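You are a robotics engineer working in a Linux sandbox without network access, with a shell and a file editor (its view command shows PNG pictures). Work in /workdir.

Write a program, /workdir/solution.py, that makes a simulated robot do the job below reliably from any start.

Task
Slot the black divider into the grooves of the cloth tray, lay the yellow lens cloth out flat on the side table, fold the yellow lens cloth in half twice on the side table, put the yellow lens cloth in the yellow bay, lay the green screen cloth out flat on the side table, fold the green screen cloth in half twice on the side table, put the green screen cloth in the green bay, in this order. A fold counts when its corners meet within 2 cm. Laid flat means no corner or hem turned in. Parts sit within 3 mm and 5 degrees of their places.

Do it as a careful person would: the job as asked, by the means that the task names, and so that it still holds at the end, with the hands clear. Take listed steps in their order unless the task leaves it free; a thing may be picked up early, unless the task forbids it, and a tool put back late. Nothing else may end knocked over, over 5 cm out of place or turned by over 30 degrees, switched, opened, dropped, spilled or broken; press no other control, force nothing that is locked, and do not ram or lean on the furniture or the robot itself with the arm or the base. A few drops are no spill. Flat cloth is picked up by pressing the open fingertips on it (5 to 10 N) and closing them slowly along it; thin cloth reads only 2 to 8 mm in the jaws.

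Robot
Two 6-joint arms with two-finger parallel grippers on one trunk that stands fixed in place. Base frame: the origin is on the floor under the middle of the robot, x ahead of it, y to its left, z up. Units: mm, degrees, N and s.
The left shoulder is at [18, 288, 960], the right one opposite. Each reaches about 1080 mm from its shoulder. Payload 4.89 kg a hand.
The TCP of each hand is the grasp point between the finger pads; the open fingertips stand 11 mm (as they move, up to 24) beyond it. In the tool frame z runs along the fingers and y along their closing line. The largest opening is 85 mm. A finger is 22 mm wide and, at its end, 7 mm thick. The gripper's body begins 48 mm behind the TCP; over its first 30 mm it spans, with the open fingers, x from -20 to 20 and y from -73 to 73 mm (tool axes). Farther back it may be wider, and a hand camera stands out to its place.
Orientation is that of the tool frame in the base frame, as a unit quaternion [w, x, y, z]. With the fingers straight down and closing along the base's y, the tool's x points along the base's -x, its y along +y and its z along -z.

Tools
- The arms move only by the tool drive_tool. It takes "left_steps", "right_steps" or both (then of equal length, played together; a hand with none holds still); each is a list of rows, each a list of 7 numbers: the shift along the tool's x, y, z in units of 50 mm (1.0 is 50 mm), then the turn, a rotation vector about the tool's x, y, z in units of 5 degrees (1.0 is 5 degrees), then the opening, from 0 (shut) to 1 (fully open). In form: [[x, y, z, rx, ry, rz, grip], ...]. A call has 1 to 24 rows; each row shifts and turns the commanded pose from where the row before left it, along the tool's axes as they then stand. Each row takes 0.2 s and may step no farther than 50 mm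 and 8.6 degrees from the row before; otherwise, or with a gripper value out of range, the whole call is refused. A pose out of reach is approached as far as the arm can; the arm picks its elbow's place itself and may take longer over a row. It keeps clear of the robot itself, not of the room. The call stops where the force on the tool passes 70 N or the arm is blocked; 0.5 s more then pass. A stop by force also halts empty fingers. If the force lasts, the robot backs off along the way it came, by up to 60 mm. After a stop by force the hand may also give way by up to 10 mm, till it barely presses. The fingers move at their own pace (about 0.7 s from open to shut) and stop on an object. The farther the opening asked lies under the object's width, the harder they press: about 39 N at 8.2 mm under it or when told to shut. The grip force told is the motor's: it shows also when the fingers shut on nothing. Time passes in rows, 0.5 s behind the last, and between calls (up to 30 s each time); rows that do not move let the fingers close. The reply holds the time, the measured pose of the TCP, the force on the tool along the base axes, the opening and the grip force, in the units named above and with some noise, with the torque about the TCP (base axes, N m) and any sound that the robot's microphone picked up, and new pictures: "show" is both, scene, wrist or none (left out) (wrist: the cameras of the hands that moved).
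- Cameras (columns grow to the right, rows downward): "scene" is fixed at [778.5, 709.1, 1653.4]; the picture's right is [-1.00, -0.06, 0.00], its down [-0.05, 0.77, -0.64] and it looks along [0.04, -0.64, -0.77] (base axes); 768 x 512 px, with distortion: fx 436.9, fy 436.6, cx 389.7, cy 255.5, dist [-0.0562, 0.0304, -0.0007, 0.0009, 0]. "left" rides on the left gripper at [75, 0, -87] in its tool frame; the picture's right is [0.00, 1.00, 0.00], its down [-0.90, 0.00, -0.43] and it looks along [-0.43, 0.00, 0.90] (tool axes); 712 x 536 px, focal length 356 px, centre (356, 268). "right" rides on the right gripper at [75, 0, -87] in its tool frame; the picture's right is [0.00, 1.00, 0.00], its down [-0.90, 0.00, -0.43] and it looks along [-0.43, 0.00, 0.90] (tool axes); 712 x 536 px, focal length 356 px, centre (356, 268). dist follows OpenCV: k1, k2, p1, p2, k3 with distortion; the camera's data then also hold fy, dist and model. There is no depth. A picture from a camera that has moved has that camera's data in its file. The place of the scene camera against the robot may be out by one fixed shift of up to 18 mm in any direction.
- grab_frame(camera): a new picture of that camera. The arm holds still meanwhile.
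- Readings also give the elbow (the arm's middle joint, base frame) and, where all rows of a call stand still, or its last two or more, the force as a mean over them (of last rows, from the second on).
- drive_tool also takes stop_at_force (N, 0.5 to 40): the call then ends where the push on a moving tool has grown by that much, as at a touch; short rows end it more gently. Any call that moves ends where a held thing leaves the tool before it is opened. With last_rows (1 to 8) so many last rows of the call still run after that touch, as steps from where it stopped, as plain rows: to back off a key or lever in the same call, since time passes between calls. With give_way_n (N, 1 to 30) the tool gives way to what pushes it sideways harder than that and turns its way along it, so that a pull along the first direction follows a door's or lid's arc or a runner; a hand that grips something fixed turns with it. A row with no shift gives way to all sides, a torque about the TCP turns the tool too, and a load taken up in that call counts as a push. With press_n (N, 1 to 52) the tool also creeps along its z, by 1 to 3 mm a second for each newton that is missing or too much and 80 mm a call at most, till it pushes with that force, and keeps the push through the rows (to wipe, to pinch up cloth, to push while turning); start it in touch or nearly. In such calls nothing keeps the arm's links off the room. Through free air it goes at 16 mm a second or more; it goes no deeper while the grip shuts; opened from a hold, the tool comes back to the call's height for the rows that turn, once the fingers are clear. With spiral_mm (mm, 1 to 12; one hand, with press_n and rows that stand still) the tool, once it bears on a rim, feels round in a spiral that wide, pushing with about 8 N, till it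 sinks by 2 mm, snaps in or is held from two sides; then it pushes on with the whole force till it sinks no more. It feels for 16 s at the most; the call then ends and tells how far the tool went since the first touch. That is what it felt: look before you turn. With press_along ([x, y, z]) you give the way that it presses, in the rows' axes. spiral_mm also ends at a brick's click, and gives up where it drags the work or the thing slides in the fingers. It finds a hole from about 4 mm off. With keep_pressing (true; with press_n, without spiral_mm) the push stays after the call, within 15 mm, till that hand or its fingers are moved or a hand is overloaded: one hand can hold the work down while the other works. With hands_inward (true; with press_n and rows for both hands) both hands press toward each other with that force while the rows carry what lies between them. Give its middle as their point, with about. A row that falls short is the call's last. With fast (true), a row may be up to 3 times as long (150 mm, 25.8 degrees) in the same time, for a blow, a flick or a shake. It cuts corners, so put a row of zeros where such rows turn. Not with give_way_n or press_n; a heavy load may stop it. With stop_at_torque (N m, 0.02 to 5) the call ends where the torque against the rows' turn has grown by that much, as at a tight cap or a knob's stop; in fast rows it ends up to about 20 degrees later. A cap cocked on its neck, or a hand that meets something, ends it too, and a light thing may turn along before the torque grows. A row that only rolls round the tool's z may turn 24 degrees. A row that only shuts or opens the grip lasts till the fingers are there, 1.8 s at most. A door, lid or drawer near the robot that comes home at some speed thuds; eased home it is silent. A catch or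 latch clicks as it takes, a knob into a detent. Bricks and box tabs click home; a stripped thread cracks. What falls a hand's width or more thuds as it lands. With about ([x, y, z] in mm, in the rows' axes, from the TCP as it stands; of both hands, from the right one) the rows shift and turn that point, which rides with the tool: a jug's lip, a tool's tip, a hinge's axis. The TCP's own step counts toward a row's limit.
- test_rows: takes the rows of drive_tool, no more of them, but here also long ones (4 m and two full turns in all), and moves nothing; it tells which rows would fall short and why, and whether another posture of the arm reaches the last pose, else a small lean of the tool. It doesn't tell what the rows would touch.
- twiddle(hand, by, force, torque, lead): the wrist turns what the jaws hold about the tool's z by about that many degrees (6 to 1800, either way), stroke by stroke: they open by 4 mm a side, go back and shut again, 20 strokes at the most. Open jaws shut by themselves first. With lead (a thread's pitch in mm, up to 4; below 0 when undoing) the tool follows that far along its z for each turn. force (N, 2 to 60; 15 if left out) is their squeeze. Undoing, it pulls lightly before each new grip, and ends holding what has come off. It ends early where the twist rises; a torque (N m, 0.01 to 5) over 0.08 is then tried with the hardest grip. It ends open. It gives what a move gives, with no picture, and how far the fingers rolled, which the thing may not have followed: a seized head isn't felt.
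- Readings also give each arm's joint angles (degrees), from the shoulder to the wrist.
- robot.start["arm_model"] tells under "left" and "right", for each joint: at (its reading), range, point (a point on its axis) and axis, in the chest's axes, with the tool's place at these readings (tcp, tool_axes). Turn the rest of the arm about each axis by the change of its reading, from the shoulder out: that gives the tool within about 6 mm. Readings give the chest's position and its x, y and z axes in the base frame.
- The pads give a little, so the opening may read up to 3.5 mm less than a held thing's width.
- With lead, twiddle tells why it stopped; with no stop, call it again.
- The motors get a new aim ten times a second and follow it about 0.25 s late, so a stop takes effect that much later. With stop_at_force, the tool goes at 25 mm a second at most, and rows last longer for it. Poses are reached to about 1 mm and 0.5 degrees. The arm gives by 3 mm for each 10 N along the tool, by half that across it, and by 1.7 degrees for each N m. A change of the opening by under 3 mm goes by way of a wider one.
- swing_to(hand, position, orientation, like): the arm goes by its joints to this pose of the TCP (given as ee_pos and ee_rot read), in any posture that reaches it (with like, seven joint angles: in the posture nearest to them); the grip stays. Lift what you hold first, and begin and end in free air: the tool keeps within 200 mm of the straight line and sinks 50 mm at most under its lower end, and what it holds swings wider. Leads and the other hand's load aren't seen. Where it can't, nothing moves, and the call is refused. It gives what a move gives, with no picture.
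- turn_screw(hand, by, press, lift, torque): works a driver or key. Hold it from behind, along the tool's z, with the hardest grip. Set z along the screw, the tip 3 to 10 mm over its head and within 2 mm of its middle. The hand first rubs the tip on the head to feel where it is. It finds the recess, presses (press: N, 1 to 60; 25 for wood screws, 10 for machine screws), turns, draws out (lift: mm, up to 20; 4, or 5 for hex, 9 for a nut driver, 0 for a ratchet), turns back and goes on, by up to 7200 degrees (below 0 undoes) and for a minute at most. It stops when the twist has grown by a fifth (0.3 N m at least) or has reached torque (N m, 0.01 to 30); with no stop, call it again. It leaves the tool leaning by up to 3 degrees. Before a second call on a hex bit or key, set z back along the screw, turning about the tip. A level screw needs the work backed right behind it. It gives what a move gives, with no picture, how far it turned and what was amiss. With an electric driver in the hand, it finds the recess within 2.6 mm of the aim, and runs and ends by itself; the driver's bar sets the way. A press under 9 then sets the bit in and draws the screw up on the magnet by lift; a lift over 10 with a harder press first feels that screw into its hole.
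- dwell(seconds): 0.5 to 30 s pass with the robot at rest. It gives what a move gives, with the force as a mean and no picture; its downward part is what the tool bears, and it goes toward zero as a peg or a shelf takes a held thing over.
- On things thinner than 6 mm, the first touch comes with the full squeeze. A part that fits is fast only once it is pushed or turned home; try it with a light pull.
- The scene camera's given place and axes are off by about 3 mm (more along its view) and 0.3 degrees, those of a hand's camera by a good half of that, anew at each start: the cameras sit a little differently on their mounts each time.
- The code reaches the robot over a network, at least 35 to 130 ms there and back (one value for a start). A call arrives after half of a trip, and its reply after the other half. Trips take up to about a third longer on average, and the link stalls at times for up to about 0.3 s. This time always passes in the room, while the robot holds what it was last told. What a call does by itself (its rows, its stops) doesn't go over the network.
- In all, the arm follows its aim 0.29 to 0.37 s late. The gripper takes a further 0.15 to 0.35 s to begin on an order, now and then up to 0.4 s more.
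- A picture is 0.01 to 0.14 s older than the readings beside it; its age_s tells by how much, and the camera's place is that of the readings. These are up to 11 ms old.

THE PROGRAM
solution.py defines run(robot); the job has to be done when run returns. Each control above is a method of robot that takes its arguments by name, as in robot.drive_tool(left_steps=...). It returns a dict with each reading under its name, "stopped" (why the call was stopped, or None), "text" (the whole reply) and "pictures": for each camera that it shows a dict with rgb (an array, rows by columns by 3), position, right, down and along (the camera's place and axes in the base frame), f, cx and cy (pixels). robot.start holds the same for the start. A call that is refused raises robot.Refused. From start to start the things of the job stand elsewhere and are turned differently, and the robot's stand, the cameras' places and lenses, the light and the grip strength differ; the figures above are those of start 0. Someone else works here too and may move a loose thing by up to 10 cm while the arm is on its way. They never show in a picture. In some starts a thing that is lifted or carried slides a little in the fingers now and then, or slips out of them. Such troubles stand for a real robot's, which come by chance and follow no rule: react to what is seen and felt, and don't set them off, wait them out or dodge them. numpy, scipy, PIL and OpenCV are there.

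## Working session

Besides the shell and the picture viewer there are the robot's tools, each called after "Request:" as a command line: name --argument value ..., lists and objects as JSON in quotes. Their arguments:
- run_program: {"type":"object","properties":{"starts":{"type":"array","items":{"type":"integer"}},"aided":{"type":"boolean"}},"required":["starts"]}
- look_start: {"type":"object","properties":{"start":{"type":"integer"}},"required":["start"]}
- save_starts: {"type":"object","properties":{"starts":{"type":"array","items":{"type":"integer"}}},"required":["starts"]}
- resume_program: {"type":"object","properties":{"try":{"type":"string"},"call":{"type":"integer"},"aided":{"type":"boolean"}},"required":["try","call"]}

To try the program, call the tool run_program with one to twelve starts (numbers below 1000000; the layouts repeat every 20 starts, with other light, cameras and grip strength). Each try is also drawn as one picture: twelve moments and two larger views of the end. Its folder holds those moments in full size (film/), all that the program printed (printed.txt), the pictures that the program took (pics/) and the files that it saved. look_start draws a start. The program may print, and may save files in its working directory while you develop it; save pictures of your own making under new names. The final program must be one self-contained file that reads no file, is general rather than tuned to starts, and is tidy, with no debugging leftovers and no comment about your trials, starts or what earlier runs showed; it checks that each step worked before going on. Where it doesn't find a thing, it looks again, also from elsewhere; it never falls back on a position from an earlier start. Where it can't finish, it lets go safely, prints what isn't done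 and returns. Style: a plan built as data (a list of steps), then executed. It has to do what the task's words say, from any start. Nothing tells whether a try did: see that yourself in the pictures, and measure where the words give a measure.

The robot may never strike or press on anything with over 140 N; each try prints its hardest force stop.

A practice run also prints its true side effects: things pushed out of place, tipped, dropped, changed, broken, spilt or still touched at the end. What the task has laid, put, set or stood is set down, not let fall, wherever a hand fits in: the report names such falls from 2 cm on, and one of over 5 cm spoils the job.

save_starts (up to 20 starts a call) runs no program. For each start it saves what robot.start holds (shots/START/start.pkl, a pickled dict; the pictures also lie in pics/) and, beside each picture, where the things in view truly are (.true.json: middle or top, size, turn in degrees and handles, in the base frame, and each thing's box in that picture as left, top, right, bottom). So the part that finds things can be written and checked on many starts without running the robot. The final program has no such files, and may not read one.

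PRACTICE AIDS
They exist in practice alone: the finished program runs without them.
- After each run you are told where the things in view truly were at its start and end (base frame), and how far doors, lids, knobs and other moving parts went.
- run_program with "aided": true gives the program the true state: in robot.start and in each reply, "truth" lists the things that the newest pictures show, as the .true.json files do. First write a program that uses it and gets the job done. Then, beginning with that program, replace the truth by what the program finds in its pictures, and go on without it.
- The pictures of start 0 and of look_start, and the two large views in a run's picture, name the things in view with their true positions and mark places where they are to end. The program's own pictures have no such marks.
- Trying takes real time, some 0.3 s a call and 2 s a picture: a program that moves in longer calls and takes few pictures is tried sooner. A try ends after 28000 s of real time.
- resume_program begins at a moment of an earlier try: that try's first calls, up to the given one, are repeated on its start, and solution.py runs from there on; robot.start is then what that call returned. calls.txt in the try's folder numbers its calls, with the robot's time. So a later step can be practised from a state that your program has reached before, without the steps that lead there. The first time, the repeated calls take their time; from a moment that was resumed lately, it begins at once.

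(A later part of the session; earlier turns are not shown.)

```bash
cd /workdir; sed -n 1,420p dev/cloth.py
```

```text
# ---------------------------------------------------------------- seeing cloth

CLOTH = 243.0


class Corner:
    """A point of a cloth's outline, with how little it looks like one of the four sewn corners."""

    def __init__(self, view, index):
        border = view.border
        self.sides = [np.roll(border, -index, 0), np.roll(border[::-1], index + 1, 0)]
        lines = [fit_line(side[6:32]) for side in self.sides]
        self.hems = [way for _, way in lines]
        self.out = -unit(self.hems[0] + self.hems[1])
        near = np.vstack([side[:12] for side in self.sides])
        self.at = near[np.argmax(near @ self.out)]
        apex = crossing(*lines)
        blunt = min(norm(near - apex).min(), 30.0)
        if blunt < 5:
            self.at = (apex + self.at) / 2
        angle = np.degrees(np.arccos(np.clip(self.hems[0] @ self.hems[1], -1, 1)))
        straight = min(map(self.straight_run, self.sides))
        self.flaw = (max(abs(angle - 90) - 6, 0) / 8 + max(blunt - 3, 0) / 2 + max(50 - straight, 0) / 20
                     + max(view.creased(patch(self.at - 26 * self.out, self.out, 40, 60), 95) - 1.2, 0))

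    @staticmethod
    def straight_run(side):
        for length in range(20, 60, 5):
            run = side[4:length]
            if np.abs((run - run[0]) @ across(unit(run[-1] - run[0]))).max() > 1.5 + 0.018 * length:
                break
        return length - 5


class ClothView:
    """One cloth as it lies on the table, seen from above."""

    def __init__(self, views, region):
        self.region, self.border = region, outline(region)
        self.side = np.sqrt(cv2.contourArea(self.border.astype(np.float32)))
        self.middle = self.border.mean(0)
        self.core = grown(region, -4)
        shades = [np.log(cv2.GaussianBlur(v.rgb.astype(np.float32).sum(2), (0, 0), 1.3) + 20) for v in views]
        seen = [grown(v.seen, -4) for v in views]
        self.creases = 100 * sum(np.hypot(*np.gradient(s)) * ok for s, ok in zip(shades, seen)) / np.maximum(sum(seen), 1)
        self.corners = [Corner(self, index) for index in self.sharp_points()]
        self.quad = quad = fit_quad(self.border)
        self.lengths = norm(np.roll(quad, -1, 0) - quad)
        self.tips = np.array([self.border[np.argmin(norm(self.border - corner))] for corner in quad])
        self.missing = norm(self.tips - quad)
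        self.outs = [unit(unit(quad[k] - quad[k - 1]) + unit(quad[k] - quad[k - 3])) for k in range(4)]
        self.stray = max(abs(cv2.pointPolygonTest(quad.astype(np.float32), tuple(p), True)) for p in self.border[::3])
        self.views = views  #D

    def creased(self, points, percentile):
        creases = self.creases[cell(points)][self.core[cell(points)]]
        return float(np.percentile(creases, percentile)) if len(creases) > 20 else 10.0

    def sharp_points(self):
        a, b = np.roll(self.border, 18, 0) - self.border, np.roll(self.border, -18, 0) - self.border
        angles = np.degrees(np.arctan2(b[:, 0] * a[:, 1] - b[:, 1] * a[:, 0], (a * b).sum(1))) % 360
        found = []
        for index in np.argsort(angles):
            if angles[index] < 145 and all(abs(wrap(index - other, len(angles))) > 22 for other in found):
                found.append(index)
        return found

    def is_sheet(self):
        """Spread out, though perhaps not to its very corners."""
        return self.side > CLOTH - 16 and self.lengths.min() > CLOTH - 32 and self.missing.max() < 45

    def is_flat(self):
        return self.side > CLOTH - 6.5 and self.lengths.min() > CLOTH - 12 and self.missing.max() < 7.5 and self.stray < 7.5

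    def is_folded(self, times):
        """Layers that do not meet make the outline wider than half the cloth."""
        wanted = np.array([CLOTH / 2, CLOTH / times] * 2)
        return bool(np.all((self.lengths < wanted + 7) & (self.lengths > wanted - 15))) and self.stray < 14


# ---------------------------------------------------------------- handling cloth

OPENING, BITE, TILT = 46.0, 9.0, 3.0  # a pinch: the jaws' opening, how far one finger starts off the hem, and their tilt
DEPTH = OPENING - BITE
OVERHANG, SCOOP = 28.0, 52.0  # a packet is clamped where it juts over the table's edge, with the tool leaning so far
Grip = namedtuple("Grip", "edge out yaw")


class Cloth:
    """The work on one cloth. Each check leaves the view that the next piece of work starts from."""

    def __init__(self, table, colour):
        self.table, self.arms, self.colour = table, table.arms, colour
        self.at = table.at
        self.dice = np.random.default_rng(0)
        self.dice = np.random.default_rng(abs(START))  #D
        self.other = next(name for name in COLOURS if name != colour)
        self.foreign = np.zeros(SHAPE, bool)
        self.view = self.empty_bay = None
        self.best, self.mends = 0.0, 0

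    def see(self, pictures, height=1.0, colour=None):
        table = self.table
        views = [TopView(picture, table.z + height) for picture in pictures]
        mask = agreed(views, [v.colour(colour or self.colour) for v in views])
        self.foreign = grown(grown(agreed(views, [v.colour(self.other) for v in views]), -2), 6)
        found = regions(mask & ~table.tray.holds(GRID, 3), 2500)
        return ClothView(views, found[0]) if found else None

    def look_at(self, place):
        table = self.table
        poses = {h: self.at(h, (min(place[0], table.edge + 142), place[1] + SIDE[h] * 110), 310, 0) for h in HANDS}
        pictures = self.arms.pictures(poses, gaps=dict.fromkeys(HANDS, FULL_GAP))
        table.note([TopView(picture, table.z) for picture in pictures])
        return self.see(pictures)

    def look(self):
        """The cloth in both hands' cameras; it is searched for if it is not at the work spot."""
        table = self.table
        self.view = self.look_at((table.edge + 142, table.spot))
        if self.view is None:
            self.view = next(filter(None, map(self.see, table.overviews())), None)
        if self.view and abs(self.view.middle[1] - table.spot) > 150:
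            self.view = self.look_at((self.view.middle[0], np.clip(self.view.middle[1], table.spot - 150, table.spot + 150)))
        dview(self, self.view, "look")  #D
        return self.view

    def peek(self, hand, place):
        view = self.see(self.arms.pictures({hand: self.at(hand, place, 230, 0)}, gaps={hand: FULL_GAP}))
        if view is None:
            raise Setback(f"the {self.colour} cloth is not in view")
        dview(self, view, "peek")  #D
        return view

    def is_free(self, edge, out):
        """Whether a finger can come down on the bare table just off this point of the outline."""
        finger = patch(edge + 15 * out, out, 16, 26)
        return finger[:, 0].max() > self.table.edge + 8 and not (
            (self.table.taken | self.foreign)[cell(finger)].any() or self.table.tray.holds(finger, 14).any())

    # -- single moves

    def pinch_poses(self, hand, grip):
        middle = grip.edge + grip.out * (BITE - OPENING / 2)
        return [self.at(hand, middle, height, grip.yaw, level_jaws=True, lean=-TILT * grip.out) for height in (70, 4)]

    def can_pinch(self, grips):
        return all(self.is_free(grip.edge, grip.out) and None not in self.pinch_poses(h, grip) for h, grip in grips.items())

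    def work_jaws(self, outs, first, last, press):
        """Change the opening while pressing on the table, so that the inner finger stays where it is."""
        rows, count = {}, 11
        for hand, out in outs.items():
            shift = self.arms.measured(hand)[1].T @ np.append(out, 0) * (last - first) / 2 / count / 50
            gaps = np.linspace(first, last, count + 1)[1:] / FULL_GAP
            rows[hand] = [[*map(float, shift), 0, 0, 0, float(gap)] for gap in gaps] + [[0.0] * 6 + [last / FULL_GAP]]
        self.arms.fingers(dict.fromkeys(outs, [first] * 3), press_n=press)
        self.arms.drive(rows, press_n=press)

    def pinch(self, grips):
        """One finger pins the cloth; the other starts just off its edge and slides up to the first."""
        arms, self.view = self.arms, None
        poses = {h: self.pinch_poses(h, grip) for h, grip in grips.items()}
        idle = {h: self.table.aside(h) for h in HANDS if h not in grips and not arms.holds(h)}
        arms.move({**{h: poses[h][0] for h in grips}, **idle}, {h: poses[h][1] for h in grips}, gaps=dict.fromkeys(grips, OPENING))
        self.work_jaws({h: grip.out for h, grip in grips.items()}, OPENING, 0.0, 7)
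        g0 = {h: arms.gap(h) for h in grips}  #D
        try:  #D
            arms.move({h: arms.shifted(h, 20 * UP) for h in grips}, step=8, holding=grips)
        finally:  #D
            say("PINCH", caller(), [(h[0], g0[h], arms.gap(h)) for h in grips])  #D

    def iron(self, grips):
        """A pinch played backward: one finger pins the cloth, the other strokes it out to the hem."""
        arms, self.view, stroke = self.arms, None, 66.0
        poses = {h: [self.at(h, grip.edge, height, grip.yaw, level_jaws=True, lean=IRON_TILT * grip.out) for height in (45, 5)]
                 for h, grip in grips.items()}
        arms.move(*({h: poses[h][k] for h in grips} for k in (0, 1)), gaps=dict.fromkeys(grips, 0.0))
        self.work_jaws({h: grip.out for h, grip in grips.items()}, 0.0, stroke, 6)
        arms.move({h: arms.shifted(h, 60 * UP) for h in grips}, step=25)

    def carry_heap(self, middle, goal):
        """Take a cloth by its middle and let it down at another place."""
        arms, table, self.view = self.arms, self.table, None
        hand = "left" if middle[1] > table.spot + 50 else "right"
        yaw = table.tray_yaw() if table.tray.holds(middle, 10) else 0.0
        arms.move({hand: self.at(hand, middle, 150, yaw), OTHER[hand]: table.aside(OTHER[hand])},
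                  {hand: self.at(hand, middle, 62, yaw)}, gaps={hand: 60.0})
        arms.touch(hand, self.at(hand, middle, -10, yaw), force=5)
        arms.fingers({hand: np.linspace(60, 0, 12)}, press_n=7)
        arms.move({hand: self.at(hand, middle, 290, yaw)}, {hand: self.at(hand, goal, 290, 0)}, step=30, holding=[hand], rest=2)
        arms.move({hand: self.at(hand, goal, 60, 0)}, step=25, holding=[hand])
        arms.touch(hand, self.at(hand, goal, 15, 0))
        table.let_go({hand: np.zeros(2)})

    # -- from a heap to a sheet

    def pick_up(self, view):
        """Take the heap by the point that looks most like a free corner."""
        for corner in sorted(view.corners, key=lambda c: min(c.flaw, 9) + self.dice.uniform(0, 2)):
            for hand in HANDS if corner.at[1] > self.table.spot else HANDS[::-1]:
                grips = {hand: Grip(corner.at, corner.out, jaw_yaw(corner.out, 0))}
                if self.can_pinch(grips):
                    self.pinch(grips)
                    return hand
        self.carry_heap(GRID[view.core].mean(0), (self.table.edge + 130, self.table.spot))
        raise Setback("no edge of the cloth was free")

    def trail(self, hand):
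        """Hang the cloth from one hand, then draw it out along the table."""
        arms, table, side = self.arms, self.table, SIDE[hand]
        x, start, tip = table.edge + 140, table.spot - side * 150, arms.tip(hand)
        arms.move({hand: self.at(hand, (min(tip[0], x + 50), tip[1]), 220, arms.yaw(hand))},
                  {hand: self.at(hand, (x, start), 335, 0)}, step=38, holding=[hand], rest=2)
        arms.move({hand: self.at(hand, (x, start + side * 290), 60, 0)},
                  {hand: self.at(hand, (x, start + side * 345), 35, 0, lean=(0, -side * 15))}, step=28, holding=[hand])
        return self.peek(OTHER[hand], (x, start + side * 50))

    def spread(self, by_hem, width=None):
        """Hang the cloth between both hands and draw it over the table's front edge onto the table."""
        arms, edge, middle = self.arms, self.table.edge, self.table.spot
        line = arms.tip("left") - arms.tip("right")
        yaws = {h: arms.yaw(h) + wrap(90 - heading(line)) for h in HANDS}
        if by_hem:
            yaws = {h: 90 * np.sign(wrap(yaw)) for h, yaw in yaws.items()}

        def stage(x, height, apart, turn=0):
            return {h: self.at(h, (x, middle + SIDE[h] * apart / 2), height, yaws[h] + SIDE[h] * turn * by_hem) for h in HANDS}

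        high = CLOTH + 4
        arms.move(stage(edge + 80, high, width or np.clip(norm(line) - 20, 160, 250)), step=35, holding=HANDS)
        if width is None:
            arms.move(stage(edge + 80, high, 1.35 * CLOTH), step=2.5, stop_at_force=1.5, holding=HANDS)
            width = norm(arms.tip("left") - arms.tip("right")) - 10
            say("  taut at %.0f" % (width + 10))  #D
            middle -= self.table.away * max(width / 2 - 120, 0)
        end = edge + 26 + CLOTH - 0.7 * DEPTH if by_hem else edge + 220
        arms.move(stage(edge - 18, high, width), stage(edge - 18, 120, width), stage(end - 70, 35, width, 20),
                  stage(end, 1 if by_hem else 4, width, 45), step=26, holding=HANDS)

    @staticmethod
    def hem_yaws(places):
        """The yaws at which the jaws close across the line between two places, cameras outward."""
        turn = wrap(heading(places["left"] - places["right"]) - 90)
        return {h: turn - SIDE[h] * 90 for h in HANDS}

    def neighbour(self, view, holder, worst):
        """The cleanest corner that lies one hem's length from the holding hand."""
        held = self.arms.tip(holder)[:2]
        found = [c for c in view.corners if self.is_free(c.at, c.out) and c.flaw < worst
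                 and 0.72 < norm(c.at - held) / CLOTH < 1.02 and SIDE[holder] * (held[1] - c.at[1]) > 70]
        return min(found, key=lambda c: c.flaw + c.at[0] / 150, default=None)

    def lay_down(self, width=None):
        self.spread(True, width)
        self.table.let_go({h: 50 * toward(SIDE[h] * 45) for h in HANDS})

    def open_up(self, view):
        """Get two neighbouring corners into the hands, and lay the cloth down from them."""
        arms, table = self.arms, self.table
        holder = self.pick_up(view)
        hand, view = OTHER[holder], self.trail(holder)
        held = arms.tip(holder)[:2]
        tip = max(view.corners, key=lambda c: SIDE[holder] * (held[1] - c.at[1]), default=None)
        if tip is None or norm(tip.at - held) < 0.75 * CLOTH:
            raise Setback("the cloth hangs bunched")
        say("  trail length %.0f flaw %.1f" % (norm(tip.at - held), tip.flaw))  #D
        by_corner = norm(tip.at - held) > 1.1 * CLOTH
        corner = self.neighbour(view, holder, 2.5) if by_corner else None
        if corner is None:
            edge, out = tip.at, tip.out
            if by_corner and tip.flaw < 3:
                k = int(np.argmax([hem[0] for hem in tip.hems]))
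                edge, out = tip.sides[k][45], across(tip.hems[k]) * np.sign(across(tip.hems[k]) @ tip.out)
            if not self.is_free(edge, out):
                raise Setback("the cloth's far end is not free")
            self.pinch({hand: Grip(edge, out, jaw_yaw(out, 0))})
            self.spread(by_hem=False)
            if not by_corner:
                holder, hand = hand, holder
            table.let_go({hand: np.zeros(2)})
            corner = self.neighbour(self.peek(hand, (table.edge + 120, table.spot + SIDE[hand] * 70)), holder, 4.0)
        if corner is None:
            raise Setback("no corner hangs out")
        wanted = self.hem_yaws({hand: corner.at, holder: arms.tip(holder)[:2]})[hand]
        self.pinch({hand: Grip(corner.at, corner.out, jaw_yaw(corner.out, np.clip(wanted, -90, 90)))})
        self.lay_down()

    def hem_ends(self, view):
        """Grips on two corners with one straight hem between them, if the view shows any; the near hem is best."""
        pairs, shortest = [], 160 if view.side > 180 else CLOTH - 20
        if view.is_sheet() and view.missing[[0, 3]].max() < 22:
            pairs.append((-1.0, [(view.tips[k], view.outs[k]) for k in (0, 3)]))
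        for a, b in itertools.combinations(view.corners, 2):
            length, way = norm(b.at - a.at), unit(b.at - a.at)
            aligned = min(max(hem @ way for hem in a.hems), max(-hem @ way for hem in b.hems))
            if shortest < length < CLOTH + 14 and aligned > 0.9 and max(a.flaw, b.flaw) < (4 if view.side < 222 else 9):
                cost = a.flaw + b.flaw + abs(length - CLOTH) / 8 + 3 * abs(way[0]) + (a.at[0] + b.at[0]) / 70
                pairs.append((cost, [(c.at, c.out) for c in (a, b)]))
        for _, ends in sorted(pairs, key=lambda pair: pair[0]):
            ends = dict(zip(HANDS, sorted(ends, key=lambda end: -end[0][1])))
            yaws = self.hem_yaws({h: edge for h, (edge, _) in ends.items()})
            grips = {h: Grip(edge, out, jaw_yaw(out, yaws[h])) for h, (edge, out) in ends.items()}
            if abs(yaws["left"] + 90) < 65 and self.can_pinch(grips):
                return grips
        return None

    def corner_grips(self, view, corners, inside=(0, 0, 0, 0)):
        """Grips at corners of a sheet: the left hand for the left ones, the camera outward."""
        hands, yaws = ("right", "right", "left", "left"), (135, 45, -45, -135)
        return {hands[k]: Grip(view.quad[k] - inside[k] * view.outs[k], view.outs[k], jaw_yaw(view.outs[k], yaws[k])) for k in corners}

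    def make_room(self):
        """Move the other cloth back toward the tray if it reaches into the work spot."""
        table = self.table
        for pictures in itertools.islice(table.overviews(), 1):
            view = self.see(pictures, colour=self.other)
            if view and (table.away * (view.border[:, 1] - table.spot)).max() > -150:
                say("NOTE room")  #D
                self.carry_heap(GRID[view.core].mean(0), table.tray.middle + (-30, table.away * 165))

    def lay_out(self):
        """One round toward a flat cloth: fetch it, open it up, lay it anew by a hem, or stroke out its corners."""
        table, view = self.table, self.view or self.look()
        best, mends, self.best, self.mends = self.best, self.mends, 0.0, 0
        if view is None:
            self.carry_heap(self.find_in_tray(), (table.edge + 130, table.spot))
            return
        curled = [k for k in range(4) if view.missing[k] > 6]
        if view.is_sheet() and view.side > CLOTH - 11 and curled and mends % 3 < IRONS:
            say("NOTE iron", curled)  #D
            self.best, self.mends = best, mends + 1
            self.iron(self.corner_grips(view, curled, np.minimum(2 * view.missing + 24, 60)))
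            return
        hopeful = view.side > best + 5 or view.is_sheet() and mends < 15
        grips = self.hem_ends(view) if hopeful else None
        if grips:
            say("NOTE relay")  #D
            self.best, self.mends = max(best, view.side), mends + 3 - mends % 3
            self.pinch(grips)
            self.lay_down(norm(self.arms.tip("left") - self.arms.tip("right")) + 2)
        else:
            if table.cloths[~grown(view.region, 10) & ~table.tray.holds(GRID, 10) & (abs(GRID[..., 1] - table.spot) < 150)].sum() > 600:
                self.make_room()
                view = self.look() or view
            self.open_up(view)

    def lies_flat(self):
        """Flat, clear of other things and square enough to the table to be folded there."""
        view = self.look()
        return bool(view and view.is_flat() and view.quad[:, 0].min() > self.table.edge + 3
                    and abs(unit(view.quad[1] - view.quad[0])[1]) < 0.26 and self.can_pinch(self.corner_grips(view, (1, 2)))
                    and self.is_free(view.quad[[2, 3]].mean(0), np.array([0.0, 1.0])))

    # -- folding

    def arch(self, starts, ends, peak, last, angles):
        """Carry the held edge along part of a half ellipse; starts and ends give each hand's place and yaw."""
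        stages = []
        for angle in np.radians(angles):
            share, height = (1 - np.cos(angle)) / 2, last + (peak - last) * np.sin(angle)
            stages.append({h: self.at(h, p + share * (ends[h][0] - p), height, yaw + share * wrap(ends[h][1] - yaw))
                           for h, (p, yaw) in starts.items()})
        return stages

    def slid(self, picture, tip, out):
        """How far a corner of the lower layer has moved from where its tip was."""
        points = GRID[grown(TopView(picture, self.table.z + 1).colour(self.colour), -1) & (norm(GRID - tip) < 50)]
        if len(points) < 200:
            return np.zeros(2)
        shift = points[points @ out > (points @ out).max() - 2].mean(0) + 2.5 * out - tip
        say("  slid", np.round(shift, 1))  #D
        return shift if 4 < norm(shift) < 45 else np.zeros(2)

    def fold_toward(self):
        """Both hands bring the far corners onto the near ones."""
        arms, view = self.arms, self.view
        near = self.corner_grips(view, (3, 0), [DEPTH] * 4)
        self.pinch(self.corner_grips(view, (2, 1)))
        starts = {h: (arms.tip(h)[:2], arms.yaw(h)) for h in HANDS}
        ends = {h: (grip.edge, grip.yaw) for h, grip in near.items()}
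        *stages, last = self.arch(starts, ends, 80, 7, np.arange(24, 145, 20))
        pictures = arms.pictures(last, *stages, step=18, holding=HANDS)
        shifts = [self.slid(picture, view.tips[k], view.outs[k]) for picture, k in zip(pictures, (3, 0))]
        ends = {h: (ends[h][0] + (shift[0], np.mean(shifts, 0)[1]), ends[h][1]) for h, shift in zip(HANDS, shifts)}
        arms.move(*self.arch(starts, ends, 80, 7, (162, 180)), step=12, holding=HANDS)
        dshots(arms, "f1", HANDS)  #D
        self.table.let_go({h: 50 * grip.out for h, grip in near.items()})

    def fold_across(self):
        """One hand takes both layers at the middle of the left end and lays them on the right end."""
        arms, quad, hand = self.arms, self.view.quad, "left"
        edge, goal = quad[[2, 3]].mean(0), quad[[0, 1]].mean(0)
        out = unit(edge - goal)
        yaw = jaw_yaw(out, 0)
        self.pinch({hand: Grip(edge, out, yaw)})
        if arms.gap(hand) < 4.0:
            raise Setback("only one layer is in the jaws")
        arms.move(*self.arch({hand: (arms.tip(hand)[:2], yaw)}, {hand: (goal + DEPTH * out, yaw)}, 72, 10, np.arange(20, 181, 20)),
                  step=18, holding=[hand])
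        dshots(arms, "f2", [hand])  #D
        self.table.let_go({hand: -50 * out})

    def inspect(self, times):
        """A close look at the folded cloth."""
        table = self.table
        place = np.array([table.edge + 100, table.spot - 60 * (times - 1)])
        for higher in (0, 60):
            self.view = self.see([table.close_look("right" if times == 2 else "left", place, 160 + higher, 0)], 3.5 * times)
            if self.view is None or norm(self.view.middle + (15, 0) - place) < 45:
                break
            place = self.view.middle + (15, 0)
        dview(self, self.view, "half" if times == 1 else "quarter")  #D
        return self.view

    def is_folded(self, times):
        return bool(self.inspect(times)) and self.view.is_folded(times)
```

```bash
cd /workdir; sed -n 420,480p dev/cloth.py; echo ------; cat dev/main.py; echo ------; cat dev/dbg.py; echo -----; cat dev/x14.py; echo ----; cat dev/x15.py; echo; cat dev/build.py
```

```text
    # -- stowing

    def push_to_edge(self, view):
        """Slide the packet a little over the table's front edge; gives the y of its middle there."""
        arms, table, hand = self.arms, self.table, self.table.tray_hand
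        near, far = view.quad[[0, 3]].mean(0), view.quad[[1, 2]].mean(0)
        goal = table.edge - OVERHANG + CLOTH / 2 - 2
        if far[0] > goal + 4:
            arms.move(*({hand: self.at(hand, far + (24, 0), height, 0)} for height in (60, 2)), gaps={hand: 56.0})
            arms.fingers({hand: [56.0] * 2}, press_n=3)
            arms.move({hand: arms.shifted(hand, (goal + 11 - arms.tip(hand)[0], 0, 0))}, step=8, press_n=3)
            arms.move({hand: arms.shifted(hand, (6, 0, 40))}, step=20)
        return self.peek(hand, (table.edge + 45, near[1])).quad[[0, 3], 1].mean()

    def stow(self):
        """Clamp all the packet's layers at the table's edge and lay it in its bay, lower edge first."""
        arms, table, hand, view, self.view = self.arms, self.table, self.table.tray_hand, self.view, None
        picture = table.sight_tray()
        self.empty_bay = self.empty_bay or picture
        place, yaw, lean = np.array([table.edge + 2, self.push_to_edge(view)]), table.away * 90, (SCOOP, 0)
        back = toward(90 + SCOOP)
        arms.move(*({hand: self.at(hand, place + (d * back[0], 0), 5 + d * back[1], yaw, lean=lean)} for d in (110, 50, 0)),
                  gaps={hand: 72.0})
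        arms.fingers({hand: [50.0, 30.0, 12.0, 0.0]})
        say("PINCH stow", [("r", 0, arms.gap(hand))])  #D
        if arms.gap(hand) < 2.8:
            arms.move({hand: arms.shifted(hand, (60 * back[0], 0, 60 * back[1]))}, gaps={hand: 72.0}, step=15)
            raise Setback("the packet is not in the jaws with all its layers")
        arms.move({hand: self.at(hand, place + (10, 0), 50, yaw, lean=lean)},
                  {hand: self.at(hand, place + (40, 0), 165, yaw, lean=(30, 0))}, step=20, holding=[hand])
        bay = table.bay(self.colour)
        way = across(bay.way) * np.sign(across(bay.way)[1]) * table.away
        end = bay.middle + way * (CLOTH / 4 - OVERHANG - 9)

        def over(short, height):
            return {hand: self.at(hand, end - short * way, height, jaw_yaw(way, 0), lean=-15 * way)}
        arms.move(over(-130, 175), over(20, 175), step=35, holding=[hand], rest=2)
        dshots(arms, "hang", [hand])  #D
        reply = arms.move(over(52, 112), over(34, 70), over(13, 36), over(0, FLOOR + 9), step=12, holding=[hand], stop_at_force=5)
        if reply["stopped"] and table.height(hand) > FLOOR + 20:
            arms.move({hand: arms.shifted(hand, 100 * UP)}, step=25)
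            raise Setback("the hand met the tray")
        dshots(arms, "down", [hand])  #D
        arms.fingers({hand: 20.0})
        arms.move(over(-12, 24), over(-24, 60), over(-30, 110), step=12)

    def in_tray(self):
        """Where the cloth shows in or on the tray: it is of another shade than the floor of its own bay."""
        table = self.table
        picture = table.sight_tray()
        dbay(self, picture)  #D
        return True

    def find_in_tray(self):
        return self.table.bay(self.colour).middle

    def is_stowed(self):
        return self.in_tray() and self.look_at((self.table.edge + 142, self.table.spot)) is None
------


# ---------------------------------------------------------------- the plan

TIME_LIMIT = 4000.0
Step = namedtuple("Step", "what act done tries needs_last", defaults=(False,))


def plan(table):
    """The steps of the job, and those that tidy up whether or not the job got done."""
    divider = Divider(table)
    stand = Stand(table, divider)
    job = [Step("find the table and the tray", table.survey, lambda: table.felt, 3),
           Step("slot the divider into the tray", divider.slot, divider.seated, 8),
           Step("slide the divider's stand out of the way", stand.park, stand.is_parked, 4)]
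    for colour in ("yellow", "green"):
        cloth = Cloth(table, colour)
        job += [Step(f"lay the {colour} cloth out flat", cloth.lay_out, cloth.lies_flat, 70),
                Step(f"fold the {colour} cloth in half", cloth.fold_toward, partial(cloth.is_folded, 1), 10, True),
                Step(f"fold the {colour} cloth in half again", cloth.fold_across, partial(cloth.is_folded, 2), 10, True),
                Step(f"put the {colour} cloth in the {colour} bay", cloth.stow, cloth.is_stowed, 6, True)]
    tidying = [Step("slide the divider's stand back", stand.put_back, stand.is_back, 4),
               Step("take the hands clear", table.withdraw, table.hands_clear, 2)]
    return job, tidying


def carry_out(steps, table, deadline):
    """Do and check each step; after a failure go back to the last step whose result still holds. Gives what is left."""
    def guarded(call):
        try:
            return call()
        except (Setback, table.arms.robot.Refused) as trouble:
            say("SETBACK", trouble)  #D
            if call != table.free_hands:
                guarded(table.free_hands)
            return False

    index, tries = 0, Counter()
    while index < len(steps) and tries[index] < steps[index].tries and table.arms.now["clock"] < deadline:
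        if dtime(deadline): break  #D
        say("STEP", steps[index].what, tries[index], "clk %.0f" % table.arms.now["clock"])  #D
        tries[index] += 1
        guarded(steps[index].act)
        if guarded(steps[index].done):
            index += 1
            continue
        while steps[index].needs_last and not guarded(steps[index - 1].done):
            index -= 1
    return steps[index:]


def run(robot):
    table = Table(Arms(robot))
    job, tidying = plan(table)
    job = dplan(job, table)  #D
    left = carry_out(job, table, TIME_LIMIT)
    if table.felt:
        left += [rest for step in tidying for rest in carry_out([step], table, np.inf)]
    say("END", len(left), "clk %.0f real %.0f" % (table.arms.now["clock"], time.time() - _T0))  #D
    print("Not done: " + "; ".join(step.what for step in left) if left else "All steps are done and checked.")
------


import os, time, sys, pickle, builtins, traceback
START=int(os.getcwd().split('start')[-1].split('_')[0]) if 'start' in os.getcwd() else -1
_LOG=open('log.txt','a',buffering=1) if START>=0 else sys.stdout
def say(*a): builtins.print(*a,file=_LOG)
def caller(): return sys._getframe(2).f_code.co_name
_T0=time.time(); _N=[0]; _K=[0]
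def dcall(arms,r,rows):
    _N[0]+=1
    s='#%d t%.0f clk %.1f'%(_N[0],time.time()-_T0,r.get('clock',0))
    for h in rows:
        e=np.linalg.norm(np.array(r[h+'_ee_pos'])-arms.aim[h][0])
        s+=' %s[%d] %s e%.0f F%s g%.1f'%(h[0].upper(),len(rows[h]),np.round(r[h+'_ee_pos']).astype(int).tolist(),e,r[h+'_force'],r[h+'_finger_gap'])
    if r.get('stopped'): s+=' STOP '+str(r['stopped'])[:70]
    lines=[l for l in r['text'].split('\n') if not any(l.startswith(p) for p in('clock','left_','right_','chest','left joints','right joints','stopped in'))]
    if lines: s+=' || '+' '.join(lines)[:200]
    say(s)
def dpic(name,pic):
    _K[0]+=1; cv2.imwrite('d%02d_%s_%d.jpg'%(_K[0],name,START),pic['rgb'][::-1,::-1,::-1],[1,92])
def dshots(arms,name,cams):
    if SHOTS:
        for c in cams: dpic(name+c[0],arms.robot.grab_frame(camera=c)['pictures'][c])
def dtruth(arms,key,grab=False):
    t=arms.now.get('truth')
    if t is not None and grab: t=arms.robot.grab_frame(camera='scene').get('truth')
    for o in t or []:
        if key in o['name']: say('   T',o['name'],o.get('centre'),o.get('yaw'),o.get('tilt'),o.get('foot_top_z'))
def dview(cloth,v,name):
    if v is None: say('  view none',name); return
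    good=sorted(v.corners,key=lambda c:c.flaw)[:4]
    im=np.ascontiguousarray(v.views[0].rgb[:,:,::-1]).copy(); _K[0]+=1
    px=lambda p:(int(round(p[1]-ORIGIN[1])),int(round(p[0]-ORIGIN[0])))
    if name in('look','peek'):
        for p in v.border[::12]: cv2.circle(im,px(p),0,(0,0,255),-1)
        for c in v.corners:
            cv2.line(im,px(c.at+c.out*5),px(c.at+c.out*18),(255,0,0) if c.flaw<2.5 else (0,0,255),1)
        (x0,x1),(y0,y1)=(570,970),(-370,170)
    else:
        for p in v.quad: cv2.circle(im,px(p),1,(0,0,255),-1)
        (x0,x1),(y0,y1)=(580,800),(-220,110)
    im=im[int(x0-ORIGIN[0]):int(x1-ORIGIN[0]),int(y0-ORIGIN[1]):int(y1-ORIGIN[1])][::-1,::-1].copy()
    cr=np.percentile(v.creases[grown(v.region,-6)],[95,99.5]) if grown(v.region,-6).any() else (0,0)
    text='s%.0f m%.0f y%.0f c%.1f '%(v.side,v.missing.max(),v.stray,cr[1])+' '.join('%.0f'%l for l in v.lengths)
    cv2.putText(im,text,(4,im.shape[0]-8),0,0.45,(0,0,0),3); cv2.putText(im,text,(4,im.shape[0]-8),0,0.45,(255,255,255),1)
    cv2.imwrite('d%02d_%s_%d.png'%(_K[0],name,START),im)
    say('  view d%02d'%_K[0],name,'side %.0f'%v.side,'sides',np.round(v.lengths).astype(int).tolist(),'miss',np.round(v.missing,1).tolist(),'stray %.1f crease %.1f %.1f'%(v.stray,*cr),'mid',np.round(v.middle).tolist(),'flaws',[round(c.flaw,1) for c in good])
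    if name!='peek' and (name!='look' or v.side>225):
        pickle.dump(dict(colour=cloth.colour,z=cloth.table.z,pictures=_LAST[:]),open('v%02d_%s.pkl'%(_K[0],name),'wb'))
_LAST=[]
_pictures=Arms.pictures
def _dpictures(self,*a,**k):
    r=_pictures(self,*a,**k); _LAST[:]=r; return r
Arms.pictures=_dpictures
def dbay(cloth,picture):
    dpic('bay',picture)
    pickle.dump(dict(colour=cloth.colour,z=cloth.table.z,tray=tuple(cloth.table.tray),before=cloth.empty_bay,after=picture),open('v%02d_bay.pkl'%_K[0],'wb'))
def dfit(arms,pictures,rough):
    _K[0]+=1; t=[o for o in arms.now.get('truth') or [] if o['name']=='black divider']; say('   T',t and (t[0]['centre'],t[0]['yaw'],t[0]['tilt']))
    pickle.dump((pictures,tuple(rough),t),open('fit%02d.pkl'%_K[0],'wb'))
def dtime(deadline): return deadline<np.inf and time.time()-_T0>LIMIT
SHOTS=True; LIMIT=3300
def dplan(job,table): return job
-----
IRONS=2; IRON_TILT=2.0; LIMIT=1500
----
IRONS=0; IRON_TILT=2.0; LIMIT=3000; SHOTS=True
def xspread(self,D):
    arms, edge, middle = self.arms, self.table.edge, self.table.spot
    line = arms.tip("left") - arms.tip("right")
    yaws = {h: arms.yaw(h) + wrap(90 - heading(line)) for h in HANDS}
    if D==1: yaws={h:SIDE[h]*80 for h in HANDS}
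    if D==2: yaws={h:-SIDE[h]*90 for h in HANDS}
    def stage(x, height, apart): return {h: self.at(h, (x, middle + SIDE[h] * apart / 2), height, yaws[h]) for h in HANDS}
    high = CLOTH + 4
    arms.move(stage(edge + 80, high, np.clip(norm(line) - 20, 215 if D==1 else 160, 250)), step=35, holding=HANDS)
    arms.move(stage(edge + 80, high, 1.35 * CLOTH), step=2.5, stop_at_force=1.5, holding=HANDS)
    width = norm(arms.tip("left") - arms.tip("right")) - 10
    say("  taut at %.0f" % (width + 10))
    if D==4: width-=45
    if D==5:
        arms.move(stage(edge + 170, high, width), stage(edge + 170, 175, width), step=26, holding=HANDS,rest=2)
        dshots(arms,'tent',['left'])
        arms.move(stage(edge + 170, 100, width-20), stage(edge + 170, 8, width), step=14, holding=HANDS)
        return
    end = edge + 220
    arms.move(stage(edge - 18, high, width), stage(edge - 18, 120, width), stage(end - 70, 35, width), stage(end, 4, width), step=26, holding=HANDS)
    if D==3: arms.move(stage(end-60, 4, width), step=12, holding=HANDS)
def xpinch(self,hand,corner,yaw,opening,outer,press,tilt,still):
    arms=self.arms; out=corner.out; middle=corner.at+out*(outer-opening/2)
    arms.move(*({hand:self.at(hand,middle,h,yaw,level_jaws=True,lean=-tilt*out)} for h in (70,4)),gaps={hand:opening})
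    self.work_jaws({hand:out*still},opening,0.0,press)
    g0=arms.gap(hand)
    try: arms.move({hand:arms.shifted(hand,20*UP)},step=8,holding=[hand])
    finally: say('PINCH apex',[(hand[0],g0,arms.gap(hand))])
def xopen(self,view):
    arms, table = self.arms, self.table
    holder = self.pick_up(view)
    for k in range(3):
        hand, view = OTHER[holder], self.trail(holder)
        held = arms.tip(holder)[:2]
        tip = max((c for c in view.corners if self.is_free(c.at,c.out)), key=lambda c: norm(c.at-held), default=None)
        if tip is None or norm(tip.at-held)<120: raise Setback('bunched')
        say("  trail length %.0f flaw %.1f" % (norm(tip.at - held), tip.flaw))
        self.pinch({hand: Grip(tip.at, tip.out, jaw_yaw(tip.out, 0))})
        if norm(tip.at - held) > 1.1 * CLOTH: break
        table.let_go({holder: np.zeros(2)}); holder=hand
    else: raise Setback('no diagonal')
    D=int(self.dice.choice([0,0,1,2,3,4,5])); A=int(self.dice.choice([1,2,3,4]))
    say('NOTE D%d'%D)
    xspread(self,D)
    table.let_go({hand: np.zeros(2)})
    view=self.peek(hand, (table.edge + 120, table.spot + SIDE[hand] * 40))
    say('X D%d A%d d%02d'%(D,A,_K[0]))
    held=arms.tip(holder)[:2]
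    found=[c for c in view.corners if self.is_free(c.at, c.out) and 0.65 < norm(c.at - held) / CLOTH < 1.05 and SIDE[holder] * (held[1] - c.at[1]) > 60]
    if not found: raise Setback('no apex')
    corner=min(found,key=lambda c:c.flaw+c.at[0]/15)
    yaw=jaw_yaw(corner.out, np.clip(self.hem_yaws({hand: corner.at, holder: held})[hand], -90, 90))
    say('NOTE A%d flaw %.1f'%(A,corner.flaw))
    if A==1: xpinch(self,hand,corner,yaw,42,-32,5,0,0)
    if A==4: xpinch(self,hand,corner,yaw,32,-32,2,0,0)
    if A==3: xpinch(self,hand,corner,yaw,32,9,7,3,1)
    if A==2:
        arms.move(*({hand:self.at(hand,corner.at-10*corner.out,h,yaw,level_jaws=True,lean=2*corner.out)} for h in (45,5)),gaps={hand:0.0})
        self.work_jaws({hand:-corner.out},0.0,72.0,6)
        arms.move({hand: arms.shifted(hand, 60 * UP)}, step=25)
        self.peek(hand, (table.edge + 120, table.spot + SIDE[hand] * 40))
        xpinch(self,hand,corner,yaw,42,9,7,3,1)
    self.lay_down()
    say('XDONE')
Cloth.open_up=xopen
Cloth.hem_ends=lambda self,view: None
def dplan(job,table):
    cloth=job[3].act.__self__
    return job[:3]+[Step('lay the yellow cloth out flat',cloth.lay_out,lambda: bool(cloth.look()) and False,70)]

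import sys,re
parts=['core','table','cloth','main']
src=''.join(open('dev/%s.py'%p).read() for p in parts)
if sys.argv[1]=='final':
    out=[];dedent=None
    for l in src.split('\n'):
        ind=len(l)-len(l.lstrip())
        if l.endswith('#D'):
            if l.strip().startswith('try:'): dedent=ind
            elif l.strip().startswith('finally:'): dedent=None
            continue
        out.append(l[4:] if dedent is not None else l)
    src='\n'.join(out)
else:
    src+=open('dev/dbg.py').read()+''.join(open(f).read() for f in sys.argv[2:])
compile(src,'solution.py','exec'); open('solution.py','w').write(src); print(len(src.split('\n')),'lines')
```

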